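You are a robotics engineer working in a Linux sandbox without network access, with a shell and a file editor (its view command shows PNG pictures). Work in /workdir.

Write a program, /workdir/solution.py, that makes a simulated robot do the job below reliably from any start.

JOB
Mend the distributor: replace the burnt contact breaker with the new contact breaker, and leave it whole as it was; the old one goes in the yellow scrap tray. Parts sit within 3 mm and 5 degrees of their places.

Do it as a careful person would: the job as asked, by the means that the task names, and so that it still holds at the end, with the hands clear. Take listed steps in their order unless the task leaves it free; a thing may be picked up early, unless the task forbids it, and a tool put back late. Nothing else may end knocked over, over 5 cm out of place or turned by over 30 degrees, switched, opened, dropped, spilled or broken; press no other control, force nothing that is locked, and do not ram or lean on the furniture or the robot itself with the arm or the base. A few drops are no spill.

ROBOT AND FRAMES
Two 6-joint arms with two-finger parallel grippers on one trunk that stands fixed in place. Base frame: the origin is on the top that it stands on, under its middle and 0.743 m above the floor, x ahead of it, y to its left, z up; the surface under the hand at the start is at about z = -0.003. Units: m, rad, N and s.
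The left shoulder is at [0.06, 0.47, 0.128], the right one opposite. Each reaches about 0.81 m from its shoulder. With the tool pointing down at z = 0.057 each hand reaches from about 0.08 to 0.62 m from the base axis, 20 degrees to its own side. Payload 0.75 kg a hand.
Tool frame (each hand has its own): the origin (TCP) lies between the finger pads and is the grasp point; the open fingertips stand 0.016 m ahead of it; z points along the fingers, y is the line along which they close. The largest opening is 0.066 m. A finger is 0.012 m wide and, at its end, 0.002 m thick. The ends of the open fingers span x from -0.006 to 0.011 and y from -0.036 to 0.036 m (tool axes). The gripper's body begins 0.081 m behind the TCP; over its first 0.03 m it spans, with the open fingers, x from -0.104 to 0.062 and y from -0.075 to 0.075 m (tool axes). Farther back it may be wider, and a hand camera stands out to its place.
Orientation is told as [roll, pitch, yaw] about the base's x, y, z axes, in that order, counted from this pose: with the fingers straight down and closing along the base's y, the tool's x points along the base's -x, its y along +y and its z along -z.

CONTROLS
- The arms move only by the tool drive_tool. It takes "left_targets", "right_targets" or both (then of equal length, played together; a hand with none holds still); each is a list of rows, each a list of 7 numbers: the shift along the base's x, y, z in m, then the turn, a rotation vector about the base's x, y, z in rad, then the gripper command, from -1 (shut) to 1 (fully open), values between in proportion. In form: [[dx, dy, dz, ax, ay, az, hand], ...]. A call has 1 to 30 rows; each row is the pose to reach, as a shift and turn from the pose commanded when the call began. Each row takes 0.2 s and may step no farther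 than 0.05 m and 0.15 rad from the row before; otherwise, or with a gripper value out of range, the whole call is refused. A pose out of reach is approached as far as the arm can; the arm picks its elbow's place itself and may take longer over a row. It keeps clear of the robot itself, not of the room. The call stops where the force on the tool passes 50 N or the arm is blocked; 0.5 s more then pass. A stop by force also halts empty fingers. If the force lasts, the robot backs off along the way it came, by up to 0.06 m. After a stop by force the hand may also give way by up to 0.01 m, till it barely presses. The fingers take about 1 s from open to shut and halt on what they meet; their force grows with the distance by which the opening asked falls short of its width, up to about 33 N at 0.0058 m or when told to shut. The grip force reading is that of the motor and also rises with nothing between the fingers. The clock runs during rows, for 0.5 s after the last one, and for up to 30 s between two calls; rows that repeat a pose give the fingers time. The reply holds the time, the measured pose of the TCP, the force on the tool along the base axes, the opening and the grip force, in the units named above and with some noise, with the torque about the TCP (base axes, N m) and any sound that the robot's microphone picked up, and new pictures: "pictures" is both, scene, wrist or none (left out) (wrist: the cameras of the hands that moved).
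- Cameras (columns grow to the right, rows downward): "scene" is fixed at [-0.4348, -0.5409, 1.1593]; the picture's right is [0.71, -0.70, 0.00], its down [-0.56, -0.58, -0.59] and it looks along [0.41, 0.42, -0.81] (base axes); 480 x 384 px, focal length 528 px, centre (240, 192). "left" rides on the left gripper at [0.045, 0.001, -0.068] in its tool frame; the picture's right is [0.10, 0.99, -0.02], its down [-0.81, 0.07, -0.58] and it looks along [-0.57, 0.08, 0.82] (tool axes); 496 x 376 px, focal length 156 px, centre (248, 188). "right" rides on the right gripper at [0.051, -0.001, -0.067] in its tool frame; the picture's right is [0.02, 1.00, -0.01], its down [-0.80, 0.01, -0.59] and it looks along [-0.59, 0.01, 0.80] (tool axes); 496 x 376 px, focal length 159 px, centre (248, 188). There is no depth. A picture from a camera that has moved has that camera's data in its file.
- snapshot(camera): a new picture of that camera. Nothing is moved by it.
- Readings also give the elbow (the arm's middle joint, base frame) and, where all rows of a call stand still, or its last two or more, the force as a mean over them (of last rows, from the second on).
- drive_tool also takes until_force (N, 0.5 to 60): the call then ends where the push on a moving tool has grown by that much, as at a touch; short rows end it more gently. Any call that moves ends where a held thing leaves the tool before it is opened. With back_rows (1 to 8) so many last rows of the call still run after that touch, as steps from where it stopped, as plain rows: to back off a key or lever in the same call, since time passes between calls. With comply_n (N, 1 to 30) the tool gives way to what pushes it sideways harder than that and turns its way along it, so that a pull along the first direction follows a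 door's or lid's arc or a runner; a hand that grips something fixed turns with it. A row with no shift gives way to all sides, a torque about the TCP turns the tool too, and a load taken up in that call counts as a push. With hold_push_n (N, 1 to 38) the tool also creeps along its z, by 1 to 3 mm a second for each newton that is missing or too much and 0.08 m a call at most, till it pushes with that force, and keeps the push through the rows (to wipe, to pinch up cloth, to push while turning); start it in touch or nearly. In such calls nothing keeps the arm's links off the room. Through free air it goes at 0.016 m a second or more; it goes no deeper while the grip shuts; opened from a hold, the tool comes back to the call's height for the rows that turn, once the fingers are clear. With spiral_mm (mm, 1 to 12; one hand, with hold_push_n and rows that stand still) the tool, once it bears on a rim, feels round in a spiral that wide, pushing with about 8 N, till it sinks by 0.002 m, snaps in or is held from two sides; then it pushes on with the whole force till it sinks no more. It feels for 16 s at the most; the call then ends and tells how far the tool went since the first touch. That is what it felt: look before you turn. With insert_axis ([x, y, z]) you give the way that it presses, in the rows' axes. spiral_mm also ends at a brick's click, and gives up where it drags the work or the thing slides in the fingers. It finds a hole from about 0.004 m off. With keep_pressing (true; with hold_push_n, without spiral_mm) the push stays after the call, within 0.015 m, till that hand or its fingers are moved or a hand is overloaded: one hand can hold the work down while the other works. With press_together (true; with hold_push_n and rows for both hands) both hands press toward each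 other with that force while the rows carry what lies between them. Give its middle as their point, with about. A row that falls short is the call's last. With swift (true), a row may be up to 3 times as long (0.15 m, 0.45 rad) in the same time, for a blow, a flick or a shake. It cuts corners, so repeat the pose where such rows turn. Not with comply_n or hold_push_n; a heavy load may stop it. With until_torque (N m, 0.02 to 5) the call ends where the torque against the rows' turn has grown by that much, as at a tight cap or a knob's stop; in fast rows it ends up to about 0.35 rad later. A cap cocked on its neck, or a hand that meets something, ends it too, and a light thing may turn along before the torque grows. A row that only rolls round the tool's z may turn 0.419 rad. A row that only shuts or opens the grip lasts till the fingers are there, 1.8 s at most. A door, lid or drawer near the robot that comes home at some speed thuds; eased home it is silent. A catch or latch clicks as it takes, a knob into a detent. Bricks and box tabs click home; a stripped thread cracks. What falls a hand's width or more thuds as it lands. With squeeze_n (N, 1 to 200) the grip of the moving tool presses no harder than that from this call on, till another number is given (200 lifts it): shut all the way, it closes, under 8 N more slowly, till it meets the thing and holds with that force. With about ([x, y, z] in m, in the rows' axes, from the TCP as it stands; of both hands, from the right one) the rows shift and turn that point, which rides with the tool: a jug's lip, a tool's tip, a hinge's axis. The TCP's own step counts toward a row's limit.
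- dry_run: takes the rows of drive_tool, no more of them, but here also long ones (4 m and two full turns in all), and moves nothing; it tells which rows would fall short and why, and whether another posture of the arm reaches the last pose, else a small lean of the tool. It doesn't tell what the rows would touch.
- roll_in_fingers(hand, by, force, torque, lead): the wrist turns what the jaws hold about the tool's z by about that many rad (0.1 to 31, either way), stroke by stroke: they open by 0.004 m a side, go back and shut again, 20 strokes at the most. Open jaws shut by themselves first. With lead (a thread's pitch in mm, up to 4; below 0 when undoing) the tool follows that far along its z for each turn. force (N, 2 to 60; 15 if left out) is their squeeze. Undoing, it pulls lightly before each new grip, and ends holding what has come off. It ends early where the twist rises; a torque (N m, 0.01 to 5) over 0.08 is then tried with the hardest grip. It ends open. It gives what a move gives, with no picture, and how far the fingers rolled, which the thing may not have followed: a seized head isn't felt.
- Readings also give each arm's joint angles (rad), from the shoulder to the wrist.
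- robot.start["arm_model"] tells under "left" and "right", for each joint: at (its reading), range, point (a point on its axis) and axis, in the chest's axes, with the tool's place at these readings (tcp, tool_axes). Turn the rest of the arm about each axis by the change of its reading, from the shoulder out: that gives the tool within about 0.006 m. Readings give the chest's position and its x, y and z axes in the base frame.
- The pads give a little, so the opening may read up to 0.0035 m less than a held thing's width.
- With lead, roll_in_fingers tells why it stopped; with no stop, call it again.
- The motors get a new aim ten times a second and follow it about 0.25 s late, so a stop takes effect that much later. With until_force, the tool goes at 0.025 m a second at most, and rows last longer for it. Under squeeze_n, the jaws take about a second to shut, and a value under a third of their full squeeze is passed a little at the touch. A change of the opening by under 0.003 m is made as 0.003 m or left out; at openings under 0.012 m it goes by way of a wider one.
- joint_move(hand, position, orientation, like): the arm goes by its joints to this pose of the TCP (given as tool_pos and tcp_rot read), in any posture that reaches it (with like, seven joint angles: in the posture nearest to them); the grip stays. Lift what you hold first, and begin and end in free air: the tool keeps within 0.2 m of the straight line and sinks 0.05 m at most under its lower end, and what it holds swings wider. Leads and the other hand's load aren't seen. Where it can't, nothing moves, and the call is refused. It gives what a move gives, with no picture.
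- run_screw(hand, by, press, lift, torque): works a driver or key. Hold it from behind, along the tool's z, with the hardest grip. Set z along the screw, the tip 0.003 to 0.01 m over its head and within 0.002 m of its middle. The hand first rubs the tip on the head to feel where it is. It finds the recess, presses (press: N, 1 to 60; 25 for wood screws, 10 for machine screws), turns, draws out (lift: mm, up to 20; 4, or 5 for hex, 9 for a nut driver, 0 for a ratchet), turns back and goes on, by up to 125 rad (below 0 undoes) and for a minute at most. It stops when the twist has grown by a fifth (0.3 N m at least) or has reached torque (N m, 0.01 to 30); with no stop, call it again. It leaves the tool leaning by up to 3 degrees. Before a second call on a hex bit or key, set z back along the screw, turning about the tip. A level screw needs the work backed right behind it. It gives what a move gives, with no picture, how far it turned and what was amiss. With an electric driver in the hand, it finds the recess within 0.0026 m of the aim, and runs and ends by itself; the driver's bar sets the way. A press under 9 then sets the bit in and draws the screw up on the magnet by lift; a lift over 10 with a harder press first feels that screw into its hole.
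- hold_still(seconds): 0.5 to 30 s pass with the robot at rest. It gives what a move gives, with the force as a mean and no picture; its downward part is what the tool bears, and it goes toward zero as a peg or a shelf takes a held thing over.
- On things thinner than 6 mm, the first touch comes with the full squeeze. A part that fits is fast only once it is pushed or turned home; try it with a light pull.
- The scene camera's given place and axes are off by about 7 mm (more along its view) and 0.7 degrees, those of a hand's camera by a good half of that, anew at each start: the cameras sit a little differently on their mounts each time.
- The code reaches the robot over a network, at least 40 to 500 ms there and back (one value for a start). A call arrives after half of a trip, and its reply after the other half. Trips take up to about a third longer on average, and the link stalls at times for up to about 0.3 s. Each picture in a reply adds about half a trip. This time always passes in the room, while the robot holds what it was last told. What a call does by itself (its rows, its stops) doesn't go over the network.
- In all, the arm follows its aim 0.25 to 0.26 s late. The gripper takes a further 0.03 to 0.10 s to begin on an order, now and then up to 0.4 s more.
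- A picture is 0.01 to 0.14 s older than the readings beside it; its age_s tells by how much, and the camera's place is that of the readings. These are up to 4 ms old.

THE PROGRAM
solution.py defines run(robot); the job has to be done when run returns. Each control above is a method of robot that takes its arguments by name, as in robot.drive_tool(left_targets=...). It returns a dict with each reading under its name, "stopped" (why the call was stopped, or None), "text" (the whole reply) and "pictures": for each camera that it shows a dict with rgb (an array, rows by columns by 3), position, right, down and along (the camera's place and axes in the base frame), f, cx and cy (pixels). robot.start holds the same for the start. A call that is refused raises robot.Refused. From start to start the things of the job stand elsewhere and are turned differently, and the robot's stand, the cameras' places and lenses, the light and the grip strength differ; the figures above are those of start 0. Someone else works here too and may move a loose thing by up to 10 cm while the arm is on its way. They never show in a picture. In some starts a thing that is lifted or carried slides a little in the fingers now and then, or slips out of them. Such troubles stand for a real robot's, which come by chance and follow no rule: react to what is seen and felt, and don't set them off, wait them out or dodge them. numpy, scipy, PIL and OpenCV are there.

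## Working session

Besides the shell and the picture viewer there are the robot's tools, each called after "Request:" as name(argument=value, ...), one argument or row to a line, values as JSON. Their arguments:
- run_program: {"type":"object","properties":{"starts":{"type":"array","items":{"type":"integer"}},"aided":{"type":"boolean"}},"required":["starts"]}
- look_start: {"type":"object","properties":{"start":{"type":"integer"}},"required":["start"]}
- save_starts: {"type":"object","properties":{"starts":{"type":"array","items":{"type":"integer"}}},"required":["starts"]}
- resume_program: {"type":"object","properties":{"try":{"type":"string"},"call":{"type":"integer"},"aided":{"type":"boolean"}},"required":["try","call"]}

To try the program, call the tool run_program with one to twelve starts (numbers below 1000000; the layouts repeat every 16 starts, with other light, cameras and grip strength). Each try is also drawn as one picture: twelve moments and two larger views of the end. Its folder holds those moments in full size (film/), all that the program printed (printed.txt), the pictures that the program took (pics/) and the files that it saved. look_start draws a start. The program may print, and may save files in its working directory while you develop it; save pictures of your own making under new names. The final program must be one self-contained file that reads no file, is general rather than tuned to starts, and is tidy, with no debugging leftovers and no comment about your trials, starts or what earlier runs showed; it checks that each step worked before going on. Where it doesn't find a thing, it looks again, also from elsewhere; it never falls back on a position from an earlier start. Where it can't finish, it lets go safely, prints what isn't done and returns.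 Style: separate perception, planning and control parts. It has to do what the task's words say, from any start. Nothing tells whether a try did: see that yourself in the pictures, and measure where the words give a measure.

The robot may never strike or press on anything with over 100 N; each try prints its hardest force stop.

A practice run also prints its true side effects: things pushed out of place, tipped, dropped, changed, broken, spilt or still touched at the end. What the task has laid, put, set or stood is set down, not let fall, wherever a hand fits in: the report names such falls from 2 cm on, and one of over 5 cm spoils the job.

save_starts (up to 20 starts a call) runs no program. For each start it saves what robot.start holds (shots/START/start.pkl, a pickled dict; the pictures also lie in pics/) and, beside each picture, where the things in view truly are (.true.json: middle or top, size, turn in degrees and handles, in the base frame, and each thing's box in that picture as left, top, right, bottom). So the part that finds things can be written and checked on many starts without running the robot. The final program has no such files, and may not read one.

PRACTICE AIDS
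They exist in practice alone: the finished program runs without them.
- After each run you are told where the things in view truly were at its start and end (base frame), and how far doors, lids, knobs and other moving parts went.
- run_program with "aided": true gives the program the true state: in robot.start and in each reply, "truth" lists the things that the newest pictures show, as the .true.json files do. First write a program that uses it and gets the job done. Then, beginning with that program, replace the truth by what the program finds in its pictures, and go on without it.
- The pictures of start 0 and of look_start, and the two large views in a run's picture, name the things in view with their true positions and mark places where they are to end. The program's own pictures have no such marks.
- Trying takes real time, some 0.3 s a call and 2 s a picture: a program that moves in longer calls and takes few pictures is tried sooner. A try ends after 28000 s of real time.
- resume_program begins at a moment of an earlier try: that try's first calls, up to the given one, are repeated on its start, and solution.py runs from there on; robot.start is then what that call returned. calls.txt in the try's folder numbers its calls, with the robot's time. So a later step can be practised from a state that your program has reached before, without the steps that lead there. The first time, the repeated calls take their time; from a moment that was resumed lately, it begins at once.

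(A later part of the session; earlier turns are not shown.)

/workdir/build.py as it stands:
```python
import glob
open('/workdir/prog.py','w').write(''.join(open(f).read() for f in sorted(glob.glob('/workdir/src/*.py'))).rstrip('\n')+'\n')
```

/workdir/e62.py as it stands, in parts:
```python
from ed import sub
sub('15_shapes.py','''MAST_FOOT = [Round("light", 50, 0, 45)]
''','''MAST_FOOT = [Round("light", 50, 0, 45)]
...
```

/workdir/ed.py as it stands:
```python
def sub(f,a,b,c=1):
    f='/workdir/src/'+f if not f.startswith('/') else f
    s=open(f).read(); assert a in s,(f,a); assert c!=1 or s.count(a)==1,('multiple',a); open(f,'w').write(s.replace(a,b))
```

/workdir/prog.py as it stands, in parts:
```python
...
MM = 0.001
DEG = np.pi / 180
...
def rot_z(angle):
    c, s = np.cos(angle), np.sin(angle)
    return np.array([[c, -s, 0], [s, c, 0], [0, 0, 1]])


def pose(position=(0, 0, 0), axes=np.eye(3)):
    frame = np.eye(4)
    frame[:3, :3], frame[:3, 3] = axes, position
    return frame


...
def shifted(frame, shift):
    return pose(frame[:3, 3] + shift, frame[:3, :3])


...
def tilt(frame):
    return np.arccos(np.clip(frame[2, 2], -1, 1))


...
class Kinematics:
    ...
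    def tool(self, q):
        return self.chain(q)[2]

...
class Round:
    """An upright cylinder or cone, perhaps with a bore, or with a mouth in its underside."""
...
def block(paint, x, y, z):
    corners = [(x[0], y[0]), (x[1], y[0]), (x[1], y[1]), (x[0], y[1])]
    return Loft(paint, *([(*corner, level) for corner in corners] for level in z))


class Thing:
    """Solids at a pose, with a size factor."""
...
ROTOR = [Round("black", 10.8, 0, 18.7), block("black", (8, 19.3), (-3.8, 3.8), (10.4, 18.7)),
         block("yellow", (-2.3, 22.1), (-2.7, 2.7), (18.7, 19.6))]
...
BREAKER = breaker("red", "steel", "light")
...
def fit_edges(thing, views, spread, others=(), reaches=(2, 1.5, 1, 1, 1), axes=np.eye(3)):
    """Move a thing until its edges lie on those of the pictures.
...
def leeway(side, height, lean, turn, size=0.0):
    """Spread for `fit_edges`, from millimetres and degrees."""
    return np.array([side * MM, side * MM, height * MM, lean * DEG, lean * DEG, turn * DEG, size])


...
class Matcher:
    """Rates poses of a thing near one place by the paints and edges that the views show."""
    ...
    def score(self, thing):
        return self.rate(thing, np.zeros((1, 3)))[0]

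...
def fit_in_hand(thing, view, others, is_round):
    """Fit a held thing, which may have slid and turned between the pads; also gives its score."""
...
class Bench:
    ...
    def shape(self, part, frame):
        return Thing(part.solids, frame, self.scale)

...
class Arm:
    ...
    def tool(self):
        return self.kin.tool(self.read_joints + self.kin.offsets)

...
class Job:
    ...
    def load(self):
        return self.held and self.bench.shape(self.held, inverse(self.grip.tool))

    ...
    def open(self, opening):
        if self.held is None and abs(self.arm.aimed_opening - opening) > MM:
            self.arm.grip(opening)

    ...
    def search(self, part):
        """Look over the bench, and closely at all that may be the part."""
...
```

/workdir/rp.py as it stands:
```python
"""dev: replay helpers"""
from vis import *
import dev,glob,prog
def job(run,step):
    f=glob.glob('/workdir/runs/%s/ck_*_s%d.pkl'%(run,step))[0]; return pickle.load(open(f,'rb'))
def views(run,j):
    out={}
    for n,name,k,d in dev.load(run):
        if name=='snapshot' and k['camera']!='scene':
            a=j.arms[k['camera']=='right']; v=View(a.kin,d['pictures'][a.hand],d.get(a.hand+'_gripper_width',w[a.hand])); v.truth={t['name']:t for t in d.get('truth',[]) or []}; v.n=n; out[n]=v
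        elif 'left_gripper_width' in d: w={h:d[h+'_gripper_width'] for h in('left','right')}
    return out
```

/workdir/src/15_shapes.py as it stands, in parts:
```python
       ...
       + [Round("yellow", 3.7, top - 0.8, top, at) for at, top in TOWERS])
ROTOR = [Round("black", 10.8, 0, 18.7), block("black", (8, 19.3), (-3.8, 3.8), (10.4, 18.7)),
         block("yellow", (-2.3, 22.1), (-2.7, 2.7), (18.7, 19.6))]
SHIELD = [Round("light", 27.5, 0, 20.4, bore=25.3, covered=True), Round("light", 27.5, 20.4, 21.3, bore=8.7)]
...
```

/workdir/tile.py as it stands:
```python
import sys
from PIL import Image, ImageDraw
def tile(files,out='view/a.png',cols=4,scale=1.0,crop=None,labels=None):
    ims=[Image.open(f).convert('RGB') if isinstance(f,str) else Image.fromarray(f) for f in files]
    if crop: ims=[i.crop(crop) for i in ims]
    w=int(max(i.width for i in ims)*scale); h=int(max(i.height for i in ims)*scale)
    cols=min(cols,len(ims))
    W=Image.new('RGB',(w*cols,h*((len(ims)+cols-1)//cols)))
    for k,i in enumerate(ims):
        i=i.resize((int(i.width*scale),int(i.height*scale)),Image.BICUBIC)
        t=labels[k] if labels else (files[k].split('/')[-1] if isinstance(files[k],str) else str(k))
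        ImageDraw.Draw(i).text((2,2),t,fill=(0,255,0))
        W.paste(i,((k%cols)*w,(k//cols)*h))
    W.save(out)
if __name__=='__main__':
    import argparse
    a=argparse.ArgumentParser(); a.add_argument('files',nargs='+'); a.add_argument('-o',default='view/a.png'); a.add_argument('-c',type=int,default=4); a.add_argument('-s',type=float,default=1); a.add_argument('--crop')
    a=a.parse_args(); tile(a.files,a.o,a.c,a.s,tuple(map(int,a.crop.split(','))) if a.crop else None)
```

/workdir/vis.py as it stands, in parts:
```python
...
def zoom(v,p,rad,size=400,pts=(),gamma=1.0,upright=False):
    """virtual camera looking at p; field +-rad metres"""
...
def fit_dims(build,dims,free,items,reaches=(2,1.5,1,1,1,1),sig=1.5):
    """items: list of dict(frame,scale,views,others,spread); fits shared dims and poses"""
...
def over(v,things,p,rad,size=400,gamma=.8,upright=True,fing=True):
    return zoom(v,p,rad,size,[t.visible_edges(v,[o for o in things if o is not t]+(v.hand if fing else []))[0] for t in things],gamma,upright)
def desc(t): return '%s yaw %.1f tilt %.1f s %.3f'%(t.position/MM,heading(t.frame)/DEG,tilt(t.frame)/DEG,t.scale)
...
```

```bash
cd /workdir; cat vis.py | head -40; for r in 031_start100 031_start101 031_start103 031_start105 031_start107 031_start108 031_start112 031_start113; do echo $r; awk '/===== 7/,/===== 8/' runs/$r/out.txt | grep 'in hand\|!!!!' | cut -c1-190 | head -6; done
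```

```text
from prog import *
import pickle
View.size=np.array([496,376]); View.load=None
from tile import tile
np.set_printoptions(precision=2,suppress=True,floatmode='fixed',linewidth=200)
def circle(r,z,c=(0,0),n=60,a0=0,a1=2*np.pi):
    a=np.linspace(a0,a1,n); return np.c_[c[0]+r*np.cos(a),c[1]+r*np.sin(a),np.full(n,z)]
def zoom(v,p,rad,size=400,pts=(),gamma=1.0,upright=False):
    """virtual camera looking at p; field +-rad metres"""
    p=np.array(p,float); z=unit(p-v.eye); x=unit(np.cross(z,UP)) if upright else unit(np.cross(v.camera[:3,1],z)); y=np.cross(z,x); D=np.linalg.norm(p-v.eye)
    g=(np.arange(size)-(size-1)/2)/(size/2)*rad
    W=p+g[None,:,None]*x+g[:,None,None]*y; uv=v.project(W).astype(np.float32)
    im=cv2.remap(v.rgb,uv[...,0],uv[...,1],cv2.INTER_CUBIC)
    if gamma!=1: im=(255*(im/255)**gamma).astype(np.uint8)
    cols=[(0,255,0),(0,255,255),(255,0,255),(255,255,0)]
    for k,P in enumerate(pts):
        if len(P)==0: continue
        d=np.atleast_2d(P)-v.eye; s=D/(d@z)
        for a,b in zip((d@x)*s,(d@y)*s):
            cv2.circle(im,(int(16*(a/rad*size/2+(size-1)/2)),int(16*(b/rad*size/2+(size-1)/2))),8,cols[k%4],-1,cv2.LINE_AA,4)
    return im
def fit_dims(build,dims,free,items,reaches=(2,1.5,1,1,1,1),sig=1.5):
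    """items: list of dict(frame,scale,views,others,spread); fits shared dims and poses"""
    import prog
    dims=dict(dims); d0=dict(dims); nf=len(free)
    for reach in reaches:
        n=nf+7*len(items); H=np.zeros((n,n)); g=np.zeros(n); F=E=0
        H[:nf,:nf]=np.eye(nf)/sig**2; g[:nf]=[(d0[k]-dims[k])/sig**2 for k in free]
        S=build(**dims); SD=[build(**{**dims,k:dims[k]+1e-6}) for k in free]
        for i,it in enumerate(items):
            th=Thing(S,it['frame'],it['scale']); idx=np.r_[np.arange(nf),nf+7*i+np.arange(7)]
            H[idx[nf:],idx[nf:]]+=np.maximum(it['spread'],1e-7)**-2.
            for v in it['views']:
                eye=th.to_local(v.eye); sm=np.vstack([s.edges(eye) for s in S]); P=th.to_world(sm[:,:3]); D=sm[:,3:]@th.frame[:3,:3].T
                ok=v.contains(P)
                for o in (th,*it.get('others',()),*(v.hand if it.get('fing',1) else [])): ok&=o.entries(v.eye,P).min(0)>1
                if not ok.any(): continue
                px,nr,ln=edge_normals(v,P[ok],D[ok]); off,tr=nearest_edges(v,px,nr,reach); bs=edge_sensitivity(v,P[ok],nr); lv=P[ok]-th.position
                cols=[]
                for s2 in SD:
031_start100
#667   in hand: moved [-0.32  0.10  0.29] [-0.21 -1.34  0.19] score 1.82 [165.30 176.21  18.79] yaw -90.5 tilt 1.6 TRUE [168.00 168.00  18.00] yaw -90.0 tilt 0 w 24.1
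#671   in hand: moved [-0.31  0.06  0.35] [-0.66  2.59 -0.09] score 1.91 [109.96  23.68 165.03] yaw -92.0 tilt 2.7 TRUE [113.00  15.00 164.00] yaw -92.0 tilt 1 w 24.1
#673   in hand: moved [ 0.10 -0.01 -0.13] [-0.04  0.09 -0.10] score 1.92 [110.59  22.75 162.69] yaw -91.7 tilt 0.1 TRUE [114.00  15.00 162.00] yaw -92.0 tilt 1 w 24.1
#680   in hand: moved [ 0.04 -0.01 -0.03] [-0.02  0.08 -0.14] score 1.83 [111.13  23.71 153.57] yaw -91.9 tilt 0.3 TRUE [114.00  16.00 153.00] yaw -92.0 tilt 2 w 24.1
031_start101
#572   in hand: moved [-0.11  0.33  1.03] [ 0.30  4.10 -0.01] score 1.94 [176.50 173.78  15.40] yaw -60.3 tilt 4.0 TRUE [175.00 167.00  16.00] yaw -60.0 tilt 0 w 24.6
#576   in hand: moved [-0.14 -0.01  0.09] [-0.01 -0.10  0.19] score 1.92 [138.76  11.84 163.26] yaw -85.6 tilt 0.5 TRUE [134.00   5.00 163.00] yaw -86.0 tilt 4 w 24.6
#587   in hand: moved [ 0.03 -0.02  0.09] [ 0.01 -0.03 -0.06] score 1.87 [139.14  12.61 149.88] yaw -85.4 tilt 0.0 TRUE [135.00   6.00 150.00] yaw -85.0 tilt 4 w 24.6
031_start103
#590   in hand: moved [-0.37  0.15 -0.07] [-0.08 -0.13  0.08] score 2.02 [161.32 183.67  12.09] yaw -60.4 tilt 0.3 TRUE [161.00 180.00  12.00] yaw -59.0 tilt 0 w 22.5
#593   in hand: moved [-0.08  0.03  0.04] [-0.11 -0.13 -0.58] score 1.93 [ 97.03  52.96 147.27] yaw -90.3 tilt 0.6 TRUE [ 96.00  48.00 148.00] yaw -90.0 tilt 0 w 22.5
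#611   in hand: moved [ 0.15  0.00 -0.08] [-0.09 -0.14  0.25] score 1.94 [ 96.13  55.92 135.12] yaw -91.3 tilt 0.4 TRUE [ 95.00  51.00 136.00] yaw -91.0 tilt 0 w 22.5
031_start105
#759   in hand: moved [0.13 0.06 0.15] [ 0.15 -0.14 -0.08] score 1.64 [117.32 221.67  14.01] yaw -90.0 tilt 0.3 TRUE [117.00 216.00  13.00] yaw -90.0 tilt 1 w 21.8
#762   in hand: moved [-0.13 -0.08  0.26] [ 0.04 -0.11 -0.23] score 1.56 [113.27  73.34 142.37] yaw -93.5 tilt 0.3 TRUE [112.00  68.00 143.00] yaw -94.0 tilt 0 w 21.8
#768   in hand: moved [ 0.10 -0.02  0.00] [ 0.03 -0.11  0.08] score 1.54 [112.88  73.77 129.57] yaw -93.9 tilt 0.3 TRUE [112.00  68.00 130.00] yaw -94.0 tilt 0 w 21.8
#772 !!!! rotor arm: it caught before its seat; trying again
#773   in hand: moved [-0.03 -0.01  0.01] [ 0.02 -0.09 -0.08] score 1.60 [112.55  74.81 137.42] yaw -93.9 tilt 0.4 TRUE [112.00  69.00 138.00] yaw -94.0 tilt 1 w 21.8
#775   in hand: moved [-0.09 -0.00  0.07] [ 0.02 -0.09  0.00] score 1.60 [112.83  74.10 138.47] yaw -93.9 tilt 0.2 TRUE [112.00  69.00 138.00] yaw -94.0 tilt 1 w 21.8
031_start107
#649   in hand: moved [ 0.30  0.25 -0.12] [ 0.16  0.01 -0.19] score 1.81 [110.64 224.25   8.06] yaw -89.1 tilt 0.1 TRUE [103.00 218.00   8.00] yaw -89.0 tilt 0 w 22.0
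#652   in hand: moved [-0.07  0.01  0.08] [0.10 0.02 0.19] score 1.76 [126.33  74.98 141.76] yaw -88.5 tilt 0.5 TRUE [119.00  69.00 142.00] yaw -88.0 tilt 0 w 22.0
#664   in hand: moved [ 0.07 -0.04  0.01] [ 0.11  0.00 -0.15] score 1.75 [127.56  76.34 129.53] yaw -88.2 tilt 0.2 TRUE [121.00  71.00 129.00] yaw -88.0 tilt 0 w 22.0
#669 !!!! rotor arm: it caught before its seat; trying again
#670   in hand: moved [-0.11  0.01  0.09] [0.08 0.01 0.22] score 1.73 [127.55  76.23 138.62] yaw -88.2 tilt 0.4 TRUE [121.00  71.00 138.00] yaw -88.0 tilt 0 w 22.0
#672   in hand: moved [ 0.07 -0.02 -0.05] [0.10 0.00 0.07] score 1.71 [128.48  75.62 139.71] yaw -88.2 tilt 0.3 TRUE [122.00  70.00 140.00] yaw -88.0 tilt 0 w 22.0
031_start108
#655   in hand: moved [-0.14 -0.05  0.04] [-0.08 -0.11  0.85] score 1.57 [133.76 181.25   9.09] yaw -151.4 tilt 0.5 TRUE [126.00 179.00   9.00] yaw -152.0 tilt 0 w 22.1
#659   in hand: moved [-0.31  0.15  0.36] [ 0.29 -1.32 10.51] score 1.67 [ 86.13  63.66 137.89] yaw -97.2 tilt 1.1 TRUE [ 82.00  60.00 138.00] yaw -98.0 tilt 1 w 21.8
#661   in hand: moved [ 0.00 -0.02  0.70] [-0.32  4.91 -0.25] score 1.95 [ 86.43  64.10 138.87] yaw -85.9 tilt 5.1 TRUE [ 83.00  60.00 140.00] yaw -87.0 tilt 2 w 21.8
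#663   in hand: moved [-0.08 -0.00  0.13] [-0.03 -0.01 -0.03] score 2.01 [ 87.29  63.95 138.26] yaw -86.2 tilt 0.4 TRUE [ 84.00  61.00 139.00] yaw -87.0 tilt 3 w 21.8
#670   in hand: moved [0.03 0.04 0.06] [0.01 0.04 0.47] score 1.94 [ 87.37  64.79 127.53] yaw -87.0 tilt 0.0 TRUE [ 84.00  62.00 129.00] yaw -87.0 tilt 3 w 21.8
031_start112
#807   in hand: moved [ 0.11 -0.03  0.03] [ 0.08 -0.05  1.12] score 1.93 [142.40 194.30  13.02] yaw -61.4 tilt 0.1 TRUE [151.00 189.00  15.00] yaw -62.0 tilt 0 w 21.4
#811   in hand: moved [-0.73 -0.06  2.65] [0.88 4.05 6.86] score 1.83 [107.02  62.87 136.18] yaw -96.0 tilt 3.8 TRUE [112.00  57.00 140.00] yaw -95.0 tilt 0 w 21.2
#817   in hand: moved [-0.03 -0.03 -0.00] [-0.01 -0.17 -0.18] score 1.94 [109.86  64.68 138.75] yaw -88.9 tilt 0.6 TRUE [116.00  60.00 141.00] yaw -88.0 tilt 4 w 21.2
#830   in hand: moved [ 0.18  0.01 -0.14] [ 0.02 -0.10 -0.04] score 1.88 [107.98  64.81 128.11] yaw -89.0 tilt 0.5 TRUE [114.00  60.00 130.00] yaw -88.0 tilt 4 w 21.1
031_start113
#611   in hand: moved [-1.22  0.53  2.25] [ 0.04  4.46 -0.36] score 1.99 [181.38 174.80  10.10] yaw -89.8 tilt 4.4 TRUE [176.00 169.00  11.00] yaw -90.0 tilt 0 w 23.1
#615   in hand: moved [-0.08 -0.00  0.00] [ 0.00 -0.15  0.06] score 2.06 [152.68  26.34 150.71] yaw -90.5 tilt 0.1 TRUE [146.00  22.00 151.00] yaw -91.0 tilt 4 w 23.1
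#624   in hand: moved [ 0.13 -0.02 -0.22] [ 0.03 -0.09  0.13] score 1.99 [154.11  26.67 135.91] yaw -90.4 tilt 0.3 TRUE [148.00  22.00 136.00] yaw -90.0 tilt 4 w 23.1
```

```bash
cd /workdir && sed -n 40,80p vis.py | grep -A8 'def over'; cat > t68.py <<'E'
from rp import *
import re,os
# collect all first in-hand views of the rotor with believed pose before the fit
out=[]
for d in sorted(glob.glob('runs/02[78]_start*')+glob.glob('runs/031_start*')):
    run=os.path.basename(d)
    try: j=job(run,2)
    except IndexError: continue
    b=j.bench; V=views(run,j); step=0; lastm=None
    for l in open(d+'/out.txt'):
        m=re.search(r'===== (\d)',l)
        if m: step=int(m.group(1))
        m=re.match(r'#(\d+)   in hand: moved \[(.*?)\] \[(.*?)\] score [-\d.]+ \[(.*?)\] yaw ([-\d.]+) tilt ([\d.]+)',l)
        if not m or step not in(2,7): continue
        v=V[int(m.group(1))]
        if 'rotor arm' not in v.truth: continue
        t=v.truth['rotor arm']
        if t['tilt']>0: continue
        p=np.array(m.group(4).split(),float)*MM
        th=b.shape(b.rotor,pose(p,rot_z(float(m.group(5))*DEG)))
        out.append((run,v.n,v,th,float(m.group(6)),t))
pickle.dump(out,open('rotorhand.pkl','wb')); print(len(out),[(o[0][-3:],o[1],o[4]) for o in out if o[4]>2])
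E
python t68.py
```

```text
def over(v,things,p,rad,size=400,gamma=.8,upright=True,fing=True):
    return zoom(v,p,rad,size,[t.visible_edges(v,[o for o in things if o is not t]+(v.hand if fing else []))[0] for t in things],gamma,upright)
def desc(t): return '%s yaw %.1f tilt %.1f s %.3f'%(t.position/MM,heading(t.frame)/DEG,tilt(t.frame)/DEG,t.scale)
def surveys():
    import glob
    for f in sorted(glob.glob('/workdir/runs/01[345]_start*/s0.pkl'),key=lambda f:int(f.split('start')[1].split('/')[0])):
        arms,k=pickle.load(open(f,'rb')); yield int(f.split('start')[1].split('/')[0]),arms,k
def ld(f):
    arms,k=pickle.load(open('runs/'+f+'.pkl','rb'))
39 [('t14', 277, 3.3), ('t14', 672, 3.7), ('101', 572, 4.0), ('112', 811, 3.8), ('113', 611, 4.4)]
```

```bash
cd /workdir && cat > t69.py <<'E'
from vis import *
G=pickle.load(open('rotorhand.pkl','rb')); ims=[]
for run,n,v,th,tl,t in G:
    if tl>2 and n!=672:
        up,_=fit_edges(th,[v],np.r_[2*MM,.3*MM,3*MM,0,0,2*DEG,0],axes=v.tool[:3,:3])
        f,sc=fit_in_hand(up,v,[],False)
        print(run,n,desc(up),Matcher(up,[v],[],.25).score(up),desc(f),sc,t['centre'])
        ims+=[zoom(v,up.centre,.022,420,gamma=.6),over(v,[up],up.centre,.022,420,.6,False),over(v,[f],up.centre,.022,420,.6,False)]
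tile(ims,'view/a.png',3)
E
python t69.py
```

```text
028_start14 277 [126.59  40.79 133.28] yaw -88.0 tilt 0.0 s 1.028 1.8222886711291437 [126.46  40.84 132.55] yaw -88.1 tilt 3.4 s 1.028 1.9387587252578558 [0.123, 0.035, 0.144]
031_start101 572 [176.66 173.74  16.03] yaw -60.3 tilt 0.0 s 1.148 1.8166339511092653 [176.58 173.72  15.22] yaw -60.2 tilt 4.1 s 1.148 1.9562859796040413 [0.175, 0.167, 0.028]
031_start112 811 [107.18  63.37 138.15] yaw -95.2 tilt 0.0 s 1.005 1.6925800736673073 [107.18  63.41 138.31] yaw -95.0 tilt 0.1 s 1.005 1.7100046711552581 [0.112, 0.057, 0.15]
031_start113 611 [181.36 175.13  11.67] yaw -90.1 tilt 0.0 s 1.093 1.8289152670104016 [181.42 174.57   9.55] yaw -89.8 tilt 4.7 s 1.093 1.9881866345465509 [0.176, 0.169, 0.022]
```

View /workdir/view/a.png

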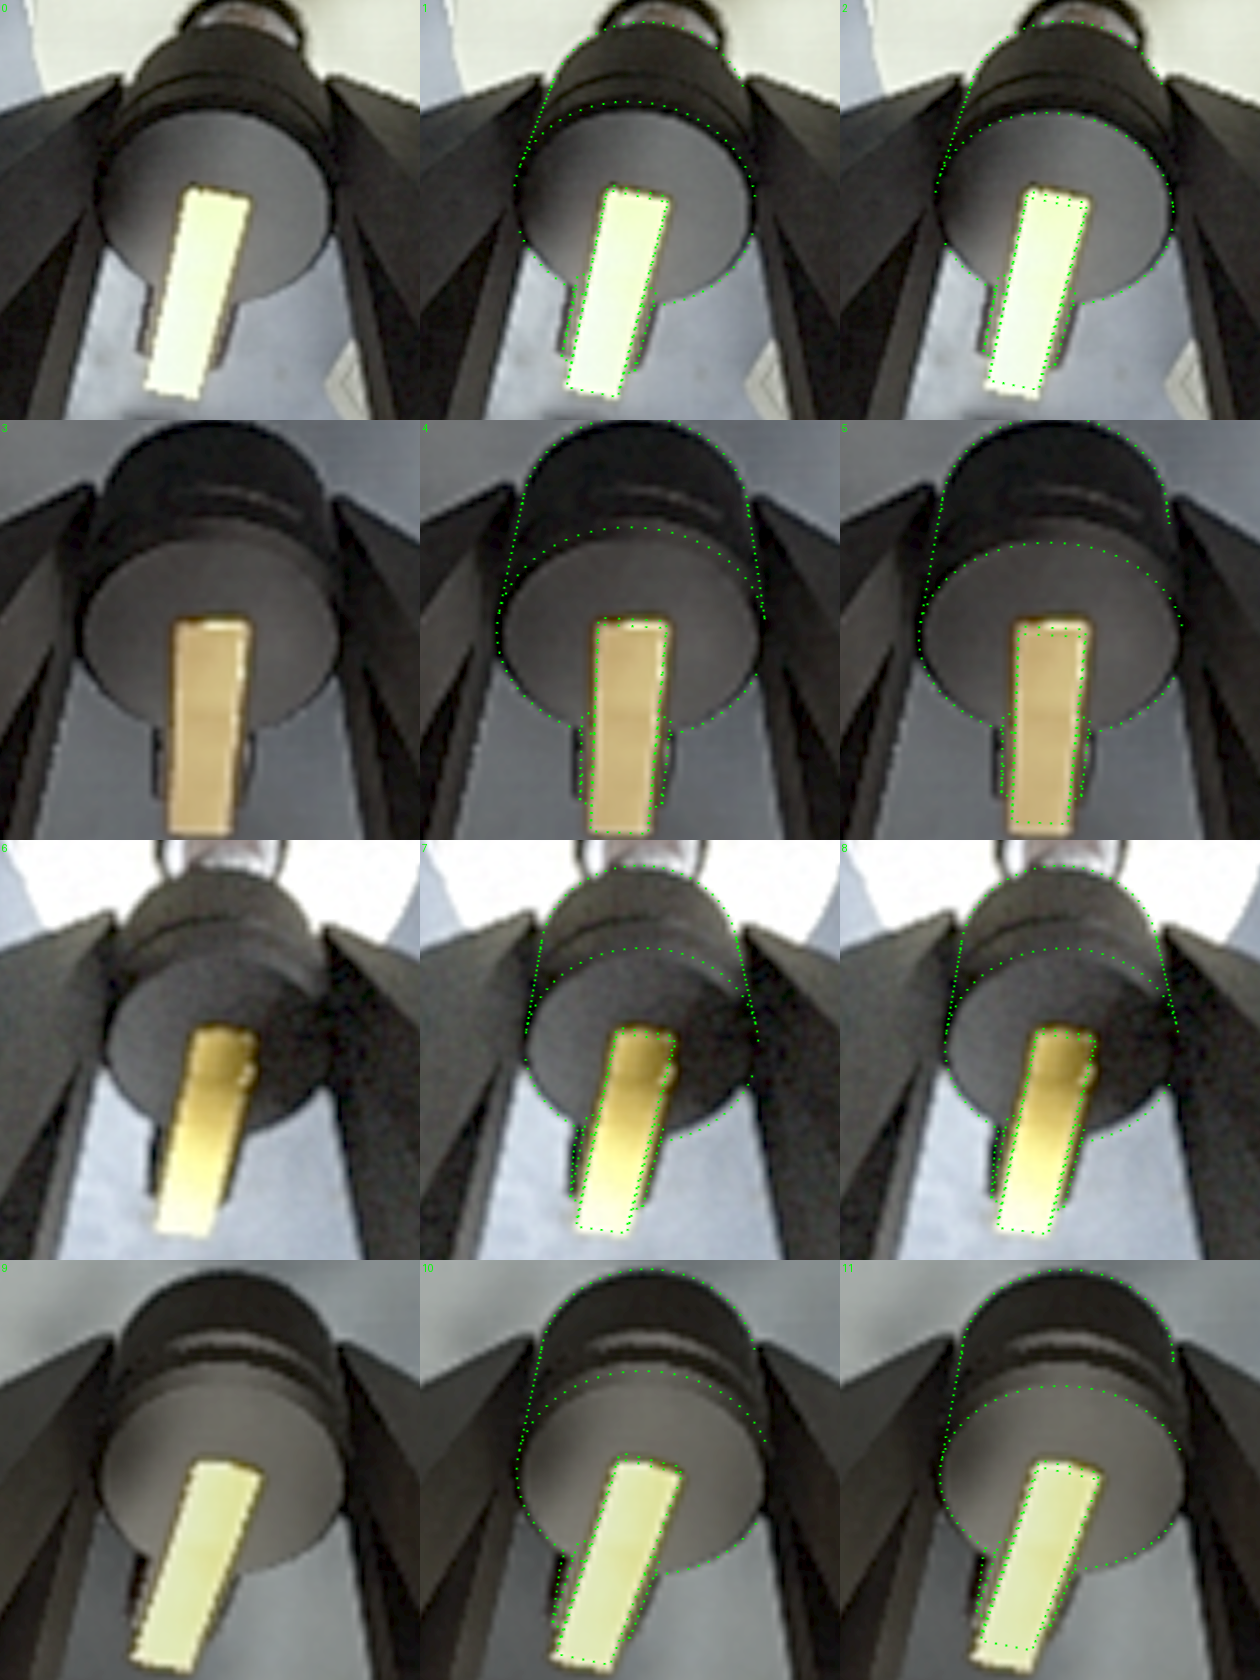

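```bash
cd /workdir && sed -n 40,56p vis.py; cat > t70.py <<'E'
from vis import *
G=pickle.load(open('rotorhand.pkl','rb')); ims=[]
def build(r,rt,h,c,a,aw,b0,b1,bw,bh):
    return [Round("black", r, 0, h-c,covered=True), Round("black",r,h-c,h,top_radius=rt), block("black", (8, a), (-aw, aw), (10.4, h)),
         block("yellow", (b0, b1), (-bw, bw), (h, h+bh))]
D=dict(r=10.8,rt=10.03,h=18.7,c=.9,a=19.3,aw=3.8,b0=-2.3,b1=22.1,bw=2.7,bh=.9)
items=[]
for run,n,v,th,tl,t in G:
    th=Thing(build(**D),th.frame,th.scale)
    up,_=fit_edges(th,[v],np.r_[2*MM,.3*MM,3*MM,0,0,2*DEG,0],axes=v.tool[:3,:3])
    items.append(dict(frame=up.frame,scale=up.scale,views=[v],spread=leeway(.5,.5,0,1)))
r=fit_dims(build,D,['rt','h','a','aw','b0','b1','bw'],items,reaches=(1.5,1,1,1,1,1)); print(r)
E
python t70.py
```

```text
                for s2 in SD:
                    m=np.vstack([s.edges(eye) for s in s2])
                    cols.append(np.sum((th.to_world(m[:,:3])-P)[ok]*bs,1)/1e-6 if len(m)==len(sm) else np.zeros(ok.sum()))
                J=np.c_[np.array(cols).T.reshape(ok.sum(),nf),bs,np.cross(lv,bs),np.sum(lv*bs,1)]; W=J.T*tr*ln/reach**2
                H[np.ix_(idx,idx)]+=W@J; g[idx]+=W@off; F+=tr@ln; E+=ln.sum()
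        st=np.linalg.solve(H,g)
        for j,k in enumerate(free): dims[k]+=st[j]
        for i,it in enumerate(items):
            s=st[nf+7*i:nf+7*i+7]; it['frame']=displaced(it['frame'],s); it['scale']*=np.exp(s[6])
    print('found %.2f'%(F/E),{k:round(float(dims[k]),2) for k in dims})
    return dims
def over(v,things,p,rad,size=400,gamma=.8,upright=True,fing=True):
    return zoom(v,p,rad,size,[t.visible_edges(v,[o for o in things if o is not t]+(v.hand if fing else []))[0] for t in things],gamma,upright)
def desc(t): return '%s yaw %.1f tilt %.1f s %.3f'%(t.position/MM,heading(t.frame)/DEG,tilt(t.frame)/DEG,t.scale)
def surveys():
    import glob
    for f in sorted(glob.glob('/workdir/runs/01[345]_start*/s0.pkl'),key=lambda f:int(f.split('start')[1].split('/')[0])):Traceback (most recent call last):
  File "/workdir/t70.py", line 12, in <module>
    r=fit_dims(build,D,['rt','h','a','aw','b0','b1','bw'],items,reaches=(1.5,1,1,1,1,1)); print(r)
  File "/workdir/vis.py", line 29, in fit_dims
    S=build(**dims); SD=[build(**{**dims,k:dims[k]+1e-6}) for k in free]
  File "/workdir/t70.py", line 4, in build
    return [Round("black", r, 0, h-c,covered=True), Round("black",r,h-c,h,top_radius=rt), block("black", (8, a), (-aw, aw), (10.4, h)),
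            ~~~~~^^^^^^^^^^^^^^^^^^^^^^^^^^^^^^^^^
  File "/workdir/prog.py", line 248, in __init__
    rims = [(self.radii[1], high), (bore, high)] * (not covered) + [(radius, low), (mouth or bore, low)] * (high - low > 1)
                                                                   ~~~~~~~~~~~~~~~~~~~~~~~~~~~~~~~~~~~~~~^~~~~~~~~~~~~~~~~~
TypeError: can't multiply sequence by non-int of type 'numpy.bool'
```

```bash
cd /workdir && sed -i 's/dims\[k\]+=st\[j\]/dims[k]+=float(st[j])/' vis.py && cat >> t70.py <<'E'
import prog
for name,S in(('old',ROTOR),('new',build(**r))):
    T=[];Z=[]
    for (run,n,v,th,tl,t),it in zip(G,items):
        f,sc=fit_in_hand(Thing(S,it['frame'],th.scale),v,[],False); T.append(tilt(f.frame)/DEG); Z.append(sc)
    print(name,np.array(T).round(1),np.mean(Z))
for (run,n,v,th,tl,t),it in list(zip(G,items))[::5]:
    f=Thing(build(**r),it['frame'],th.scale); ims.append(over(v,[f],f.centre,.024,380,.6,False))
tile(ims,'view/a.png',4)
E
python t70.py
```

```text
found 0.58 {'r': 10.8, 'rt': 9.99, 'h': 18.84, 'c': 0.9, 'a': 18.02, 'aw': 4.45, 'b0': -2.77, 'b1': 21.45, 'bw': 2.71, 'bh': 0.9}
{'r': 10.8, 'rt': 9.991869624109988, 'h': 18.83894836160276, 'c': 0.9, 'a': 18.016762866327724, 'aw': 4.451212026802198, 'b0': -2.765463945734884, 'b1': 21.450155544282346, 'bw': 2.7070336739654817, 'bh': 0.9}
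old [0.00 0.10 0.20 0.20 0.20 0.10 0.20 1.80 0.20 1.80 0.10 0.10 3.70 0.10 0.10 0.10 0.10 0.10 0.10 0.20 0.10 0.10 0.20 1.50 0.10 0.10 0.10 0.10 0.10 0.10 0.10 0.10 1.40 0.10 4.50 0.10 1.00 1.50 4.50] 1.7685366979283192
new [0.00 0.00 0.20 0.20 0.00 0.20 0.10 0.00 0.10 0.10 0.10 0.10 0.10 0.10 0.20 0.20 0.10 0.00 0.10 0.10 0.00 0.10 0.10 0.10 0.00 0.10 0.10 0.10 0.10 0.00 0.00 0.00 0.10 0.10 0.10 0.10 0.10 0.20 0.00] 1.9976795503081526
```

View /workdir/view/a.png

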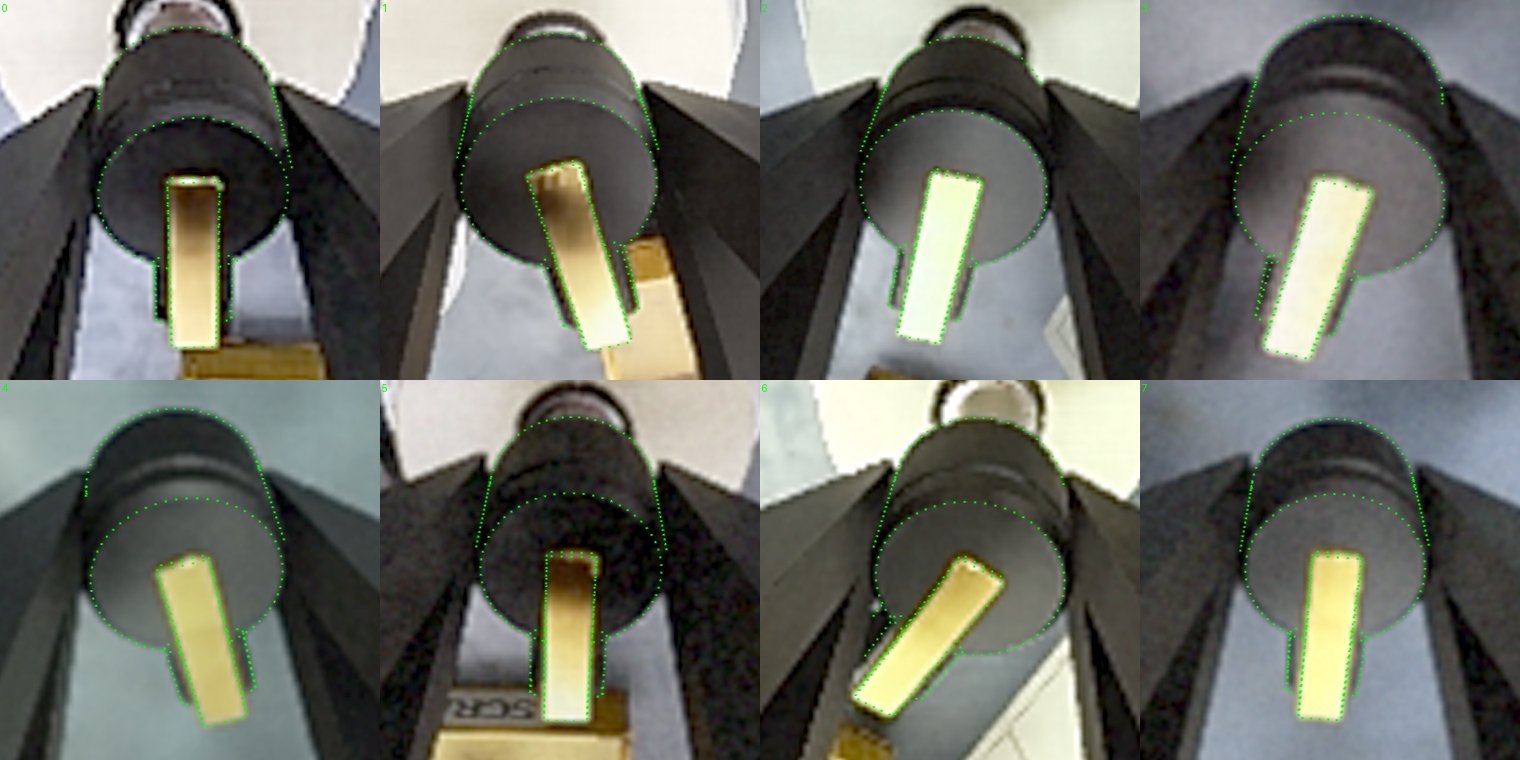

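```bash
cd /workdir && python - <<'E'
from ed import sub
sub('15_shapes.py','''ROTOR = [Round("black", 10.8, 0, 18.7), block("black", (8, 19.3), (-3.8, 3.8), (10.4, 18.7)),
         block("yellow", (-2.3, 22.1), (-2.7, 2.7), (18.7, 19.6))]''','''ROTOR = [Round("black", 10.8, 0, 17.9, covered=True), Round("black", 10.8, 17.9, 18.8, top_radius=10),
         block("black", (8, 18.1), (-4.4, 4.4), (10.4, 18.8)), block("yellow", (-2.7, 21.5), (-2.7, 2.7), (18.8, 19.7))]''')
E
python build.py
cat > t68.py <<'E'
from rp import *
import re,os,collections
out=collections.defaultdict(list)
for d in sorted(glob.glob('runs/02[78]_start*')+glob.glob('runs/031_start*')):
    run=os.path.basename(d)
    try: j=job(run,2)
    except IndexError: continue
    b=j.bench; V=views(run,j); step=0; seen=collections.Counter()
    for l in open(d+'/out.txt'):
        m=re.search(r'===== (\d)',l)
        if m: step=int(m.group(1))
        m=re.match(r'#(\d+)   in hand: moved \[(.*?)\] \[(.*?)\] score [-\d.]+ \[(.*?)\] yaw ([-\d.]+) tilt ([\d.]+)',l)
        if not m or step>8: continue
        v=V[int(m.group(1))]
        part,tn=[(b.cap,'distributor cap'),(b.rotor,'rotor arm'),(b.shield,'dust shield'),(b.burnt,'burnt contact breaker'),(b.breaker,'contact breaker')][step-1 if step<6 else 8-step]
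        if tn not in v.truth: continue
        t=v.truth[tn]
        if t['tilt']>0 or seen[step]>=2: continue
        seen[step]+=1
        p=np.array(m.group(4).split(),float)*MM
        th=b.shape(part,pose(p,rot_z(float(m.group(5))*DEG)))
        out[part.name].append((run,v.n,v,th,float(m.group(6)),t))
pickle.dump(dict(out),open('allhand.pkl','wb'))
for k,o in out.items(): print(k,len(o),[(x[0][-3:],x[1],x[4]) for x in o if x[4]>1.5])
E
python t68.py
```

```text
rotor arm 33 [('t12', 179, 1.7), ('t12', 639, 1.9), ('t14', 277, 3.3), ('t14', 672, 3.7), ('100', 667, 1.6), ('101', 572, 4.0), ('112', 811, 3.8), ('113', 187, 1.7), ('113', 611, 4.4)]
burnt breaker 24 []
new breaker 29 [('rt8', 389, 4.3), ('t15', 400, 5.1), ('106', 404, 4.5), ('113', 400, 4.5)]
dust shield 56 []
cap 52 []
```

```bash
cd /workdir && cat > t69.py <<'E'
from vis import *
G=pickle.load(open('allhand.pkl','rb'))['new breaker']; ims=[]
for run,n,v,th,tl,t in G:
    if tl>2:
        up,_=fit_edges(th,[v],np.r_[2*MM,.3*MM,3*MM,0,0,2*DEG,0],axes=v.tool[:3,:3])
        f,sc=fit_in_hand(up,v,[],False)
        print(run,n,desc(up),Matcher(up,[v],[],.25).score(up),desc(f),sc,t['centre'])
        ims+=[zoom(v,up.centre,.017,380,gamma=.7),over(v,[up],up.centre,.017,380,.7,False)]
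tile(ims,'view/a.png',4)
E
python t69.py
```

```text
027_start8 389 [190.43 -19.96   8.24] yaw 100.9 tilt 0.1 s 1.084 1.6747694282222128 [190.60 -19.93   8.25] yaw 100.6 tilt 0.2 s 1.084 1.664002386877219 [0.192, -0.02, 0.018]
028_start15 400 [ 90.60 214.72  17.74] yaw 108.3 tilt 0.0 s 1.026 1.4967413677200956 [ 89.88 214.61  16.99] yaw 105.8 tilt 4.8 s 1.026 1.9037187690851096 [0.092, 0.215, 0.025]
031_start106 404 [ 128.17 -146.45   12.18] yaw 140.0 tilt 0.2 s 1.035 1.6041935745163485 [ 128.26 -146.27   12.27] yaw 139.4 tilt 0.3 s 1.035 1.6284583583439003 [0.134, -0.15, 0.023]
031_start113 400 [  19.86 -218.35   12.52] yaw 68.8 tilt 0.0 s 1.093 1.7178838683193334 [  19.16 -218.13   12.72] yaw 68.7 tilt 4.4 s 1.093 1.8080193098519561 [0.013, -0.219, 0.021]
```

View /workdir/view/a.png

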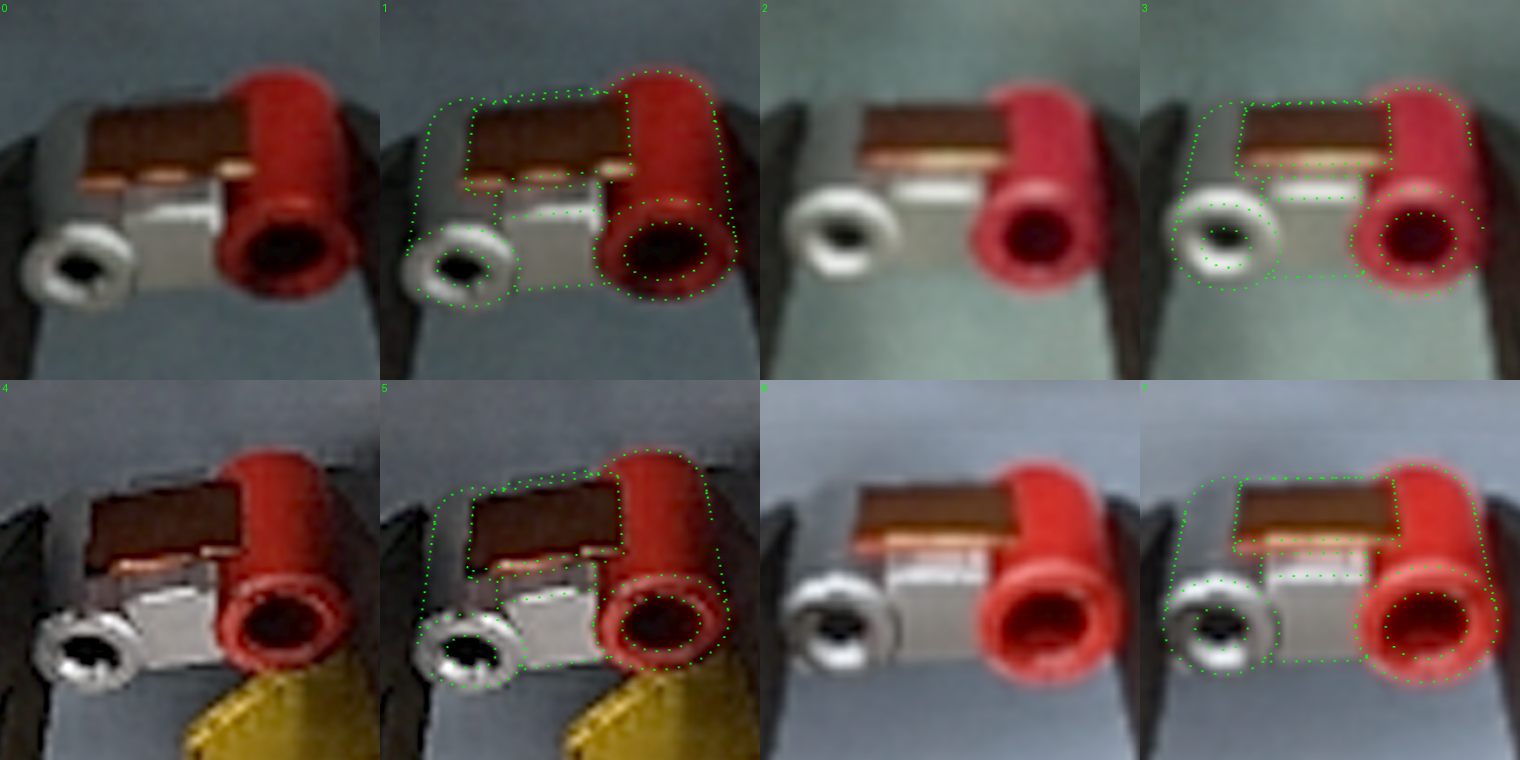

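```bash
cd /workdir && cat > t71.py <<'E'
from vis import *
G=pickle.load(open('allhand.pkl','rb'))['new breaker']; ims=[]
def build(r1,r2,h,b1,b2,x2,w0,w1,wh,s0,s1,sy0,sy1,sz0,sz1,lo):
    lever,frame,eye="red","steel","light"
    return [Round(lever, r1, lo, h, (-8, 0), bore=b1), Round(frame, r2, lo, h-.5, (x2, 0), bore=b2, covered=True),
            Round(eye, r2, h-.5, h, (x2, 0), bore=b2), block(frame, (-3.5, 4.5), (w0, w1), (lo, wh)),
            block(lever, (s0, s1), (sy0, sy1), (sz0, sz1)), block(lever, (-3, 0.4), (3, 5.8), (4.3, 11.5))]
D=dict(r1=5.4,r2=4.4,h=16.1,b1=3.1,b2=2.,x2=7.6,w0=-4.2,w1=3.85,wh=15.3,s0=-6.,s1=6.6,sy0=-5.8,sy1=-4.6,sz0=3.,sz1=12.8,lo=0.)
items=[]
for run,n,v,th,tl,t in G:
    up,_=fit_edges(th,[v],np.r_[2*MM,.3*MM,3*MM,0,0,2*DEG,0],axes=v.tool[:3,:3])
    items.append(dict(frame=up.frame,scale=up.scale,views=[v],spread=leeway(.5,.3,0,1)))
r=fit_dims(build,D,[k for k in D if k not in('lo',)],items,reaches=(1.5,1,1,1,1,1,1,1),sig=.3)
rng=np.random.default_rng(0)
for name,S in(('old',BREAKER),('new',build(**r))):
    T=[];Z=[]
    for (run,n,v,th,tl,t),it in zip(G,items):
      for k in range(2):
        f,sc=fit_in_hand(Thing(S,shifted(it['frame'],v.tool[:3,:3]@(rng.normal(size=3)*[1.2,.1,.8])*MM),th.scale),v,[],False); T.append(tilt(f.frame)/DEG); Z.append(sc)
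    print(name,np.sort(T)[-12:].round(1),np.mean(Z))
for (run,n,v,th,tl,t),it in list(zip(G,items))[::4]:
    f=Thing(build(**r),it['frame'],th.scale); ims.append(over(v,[f],f.centre,.017,380,.7,False))
tile(ims,'view/a.png',4)
E
python t71.py
```

```text
found 0.47 {'r1': 5.48, 'r2': 4.55, 'h': 15.86, 'b1': 3.14, 'b2': 2.1, 'x2': 7.61, 'w0': -4.48, 'w1': 3.69, 'wh': 15.15, 's0': -6.12, 's1': 6.79, 'sy0': -5.68, 'sy1': -4.97, 'sz0': 2.95, 'sz1': 12.1, 'lo': 0.0}
old [0.50 0.50 0.60 0.80 0.80 0.90 1.10 3.30 4.40 4.50 4.80 5.10] 1.7132517799364204
new [0.50 0.50 0.70 0.70 0.80 0.80 3.90 4.20 4.30 4.60 4.70 4.80] 1.7641143650371622
```

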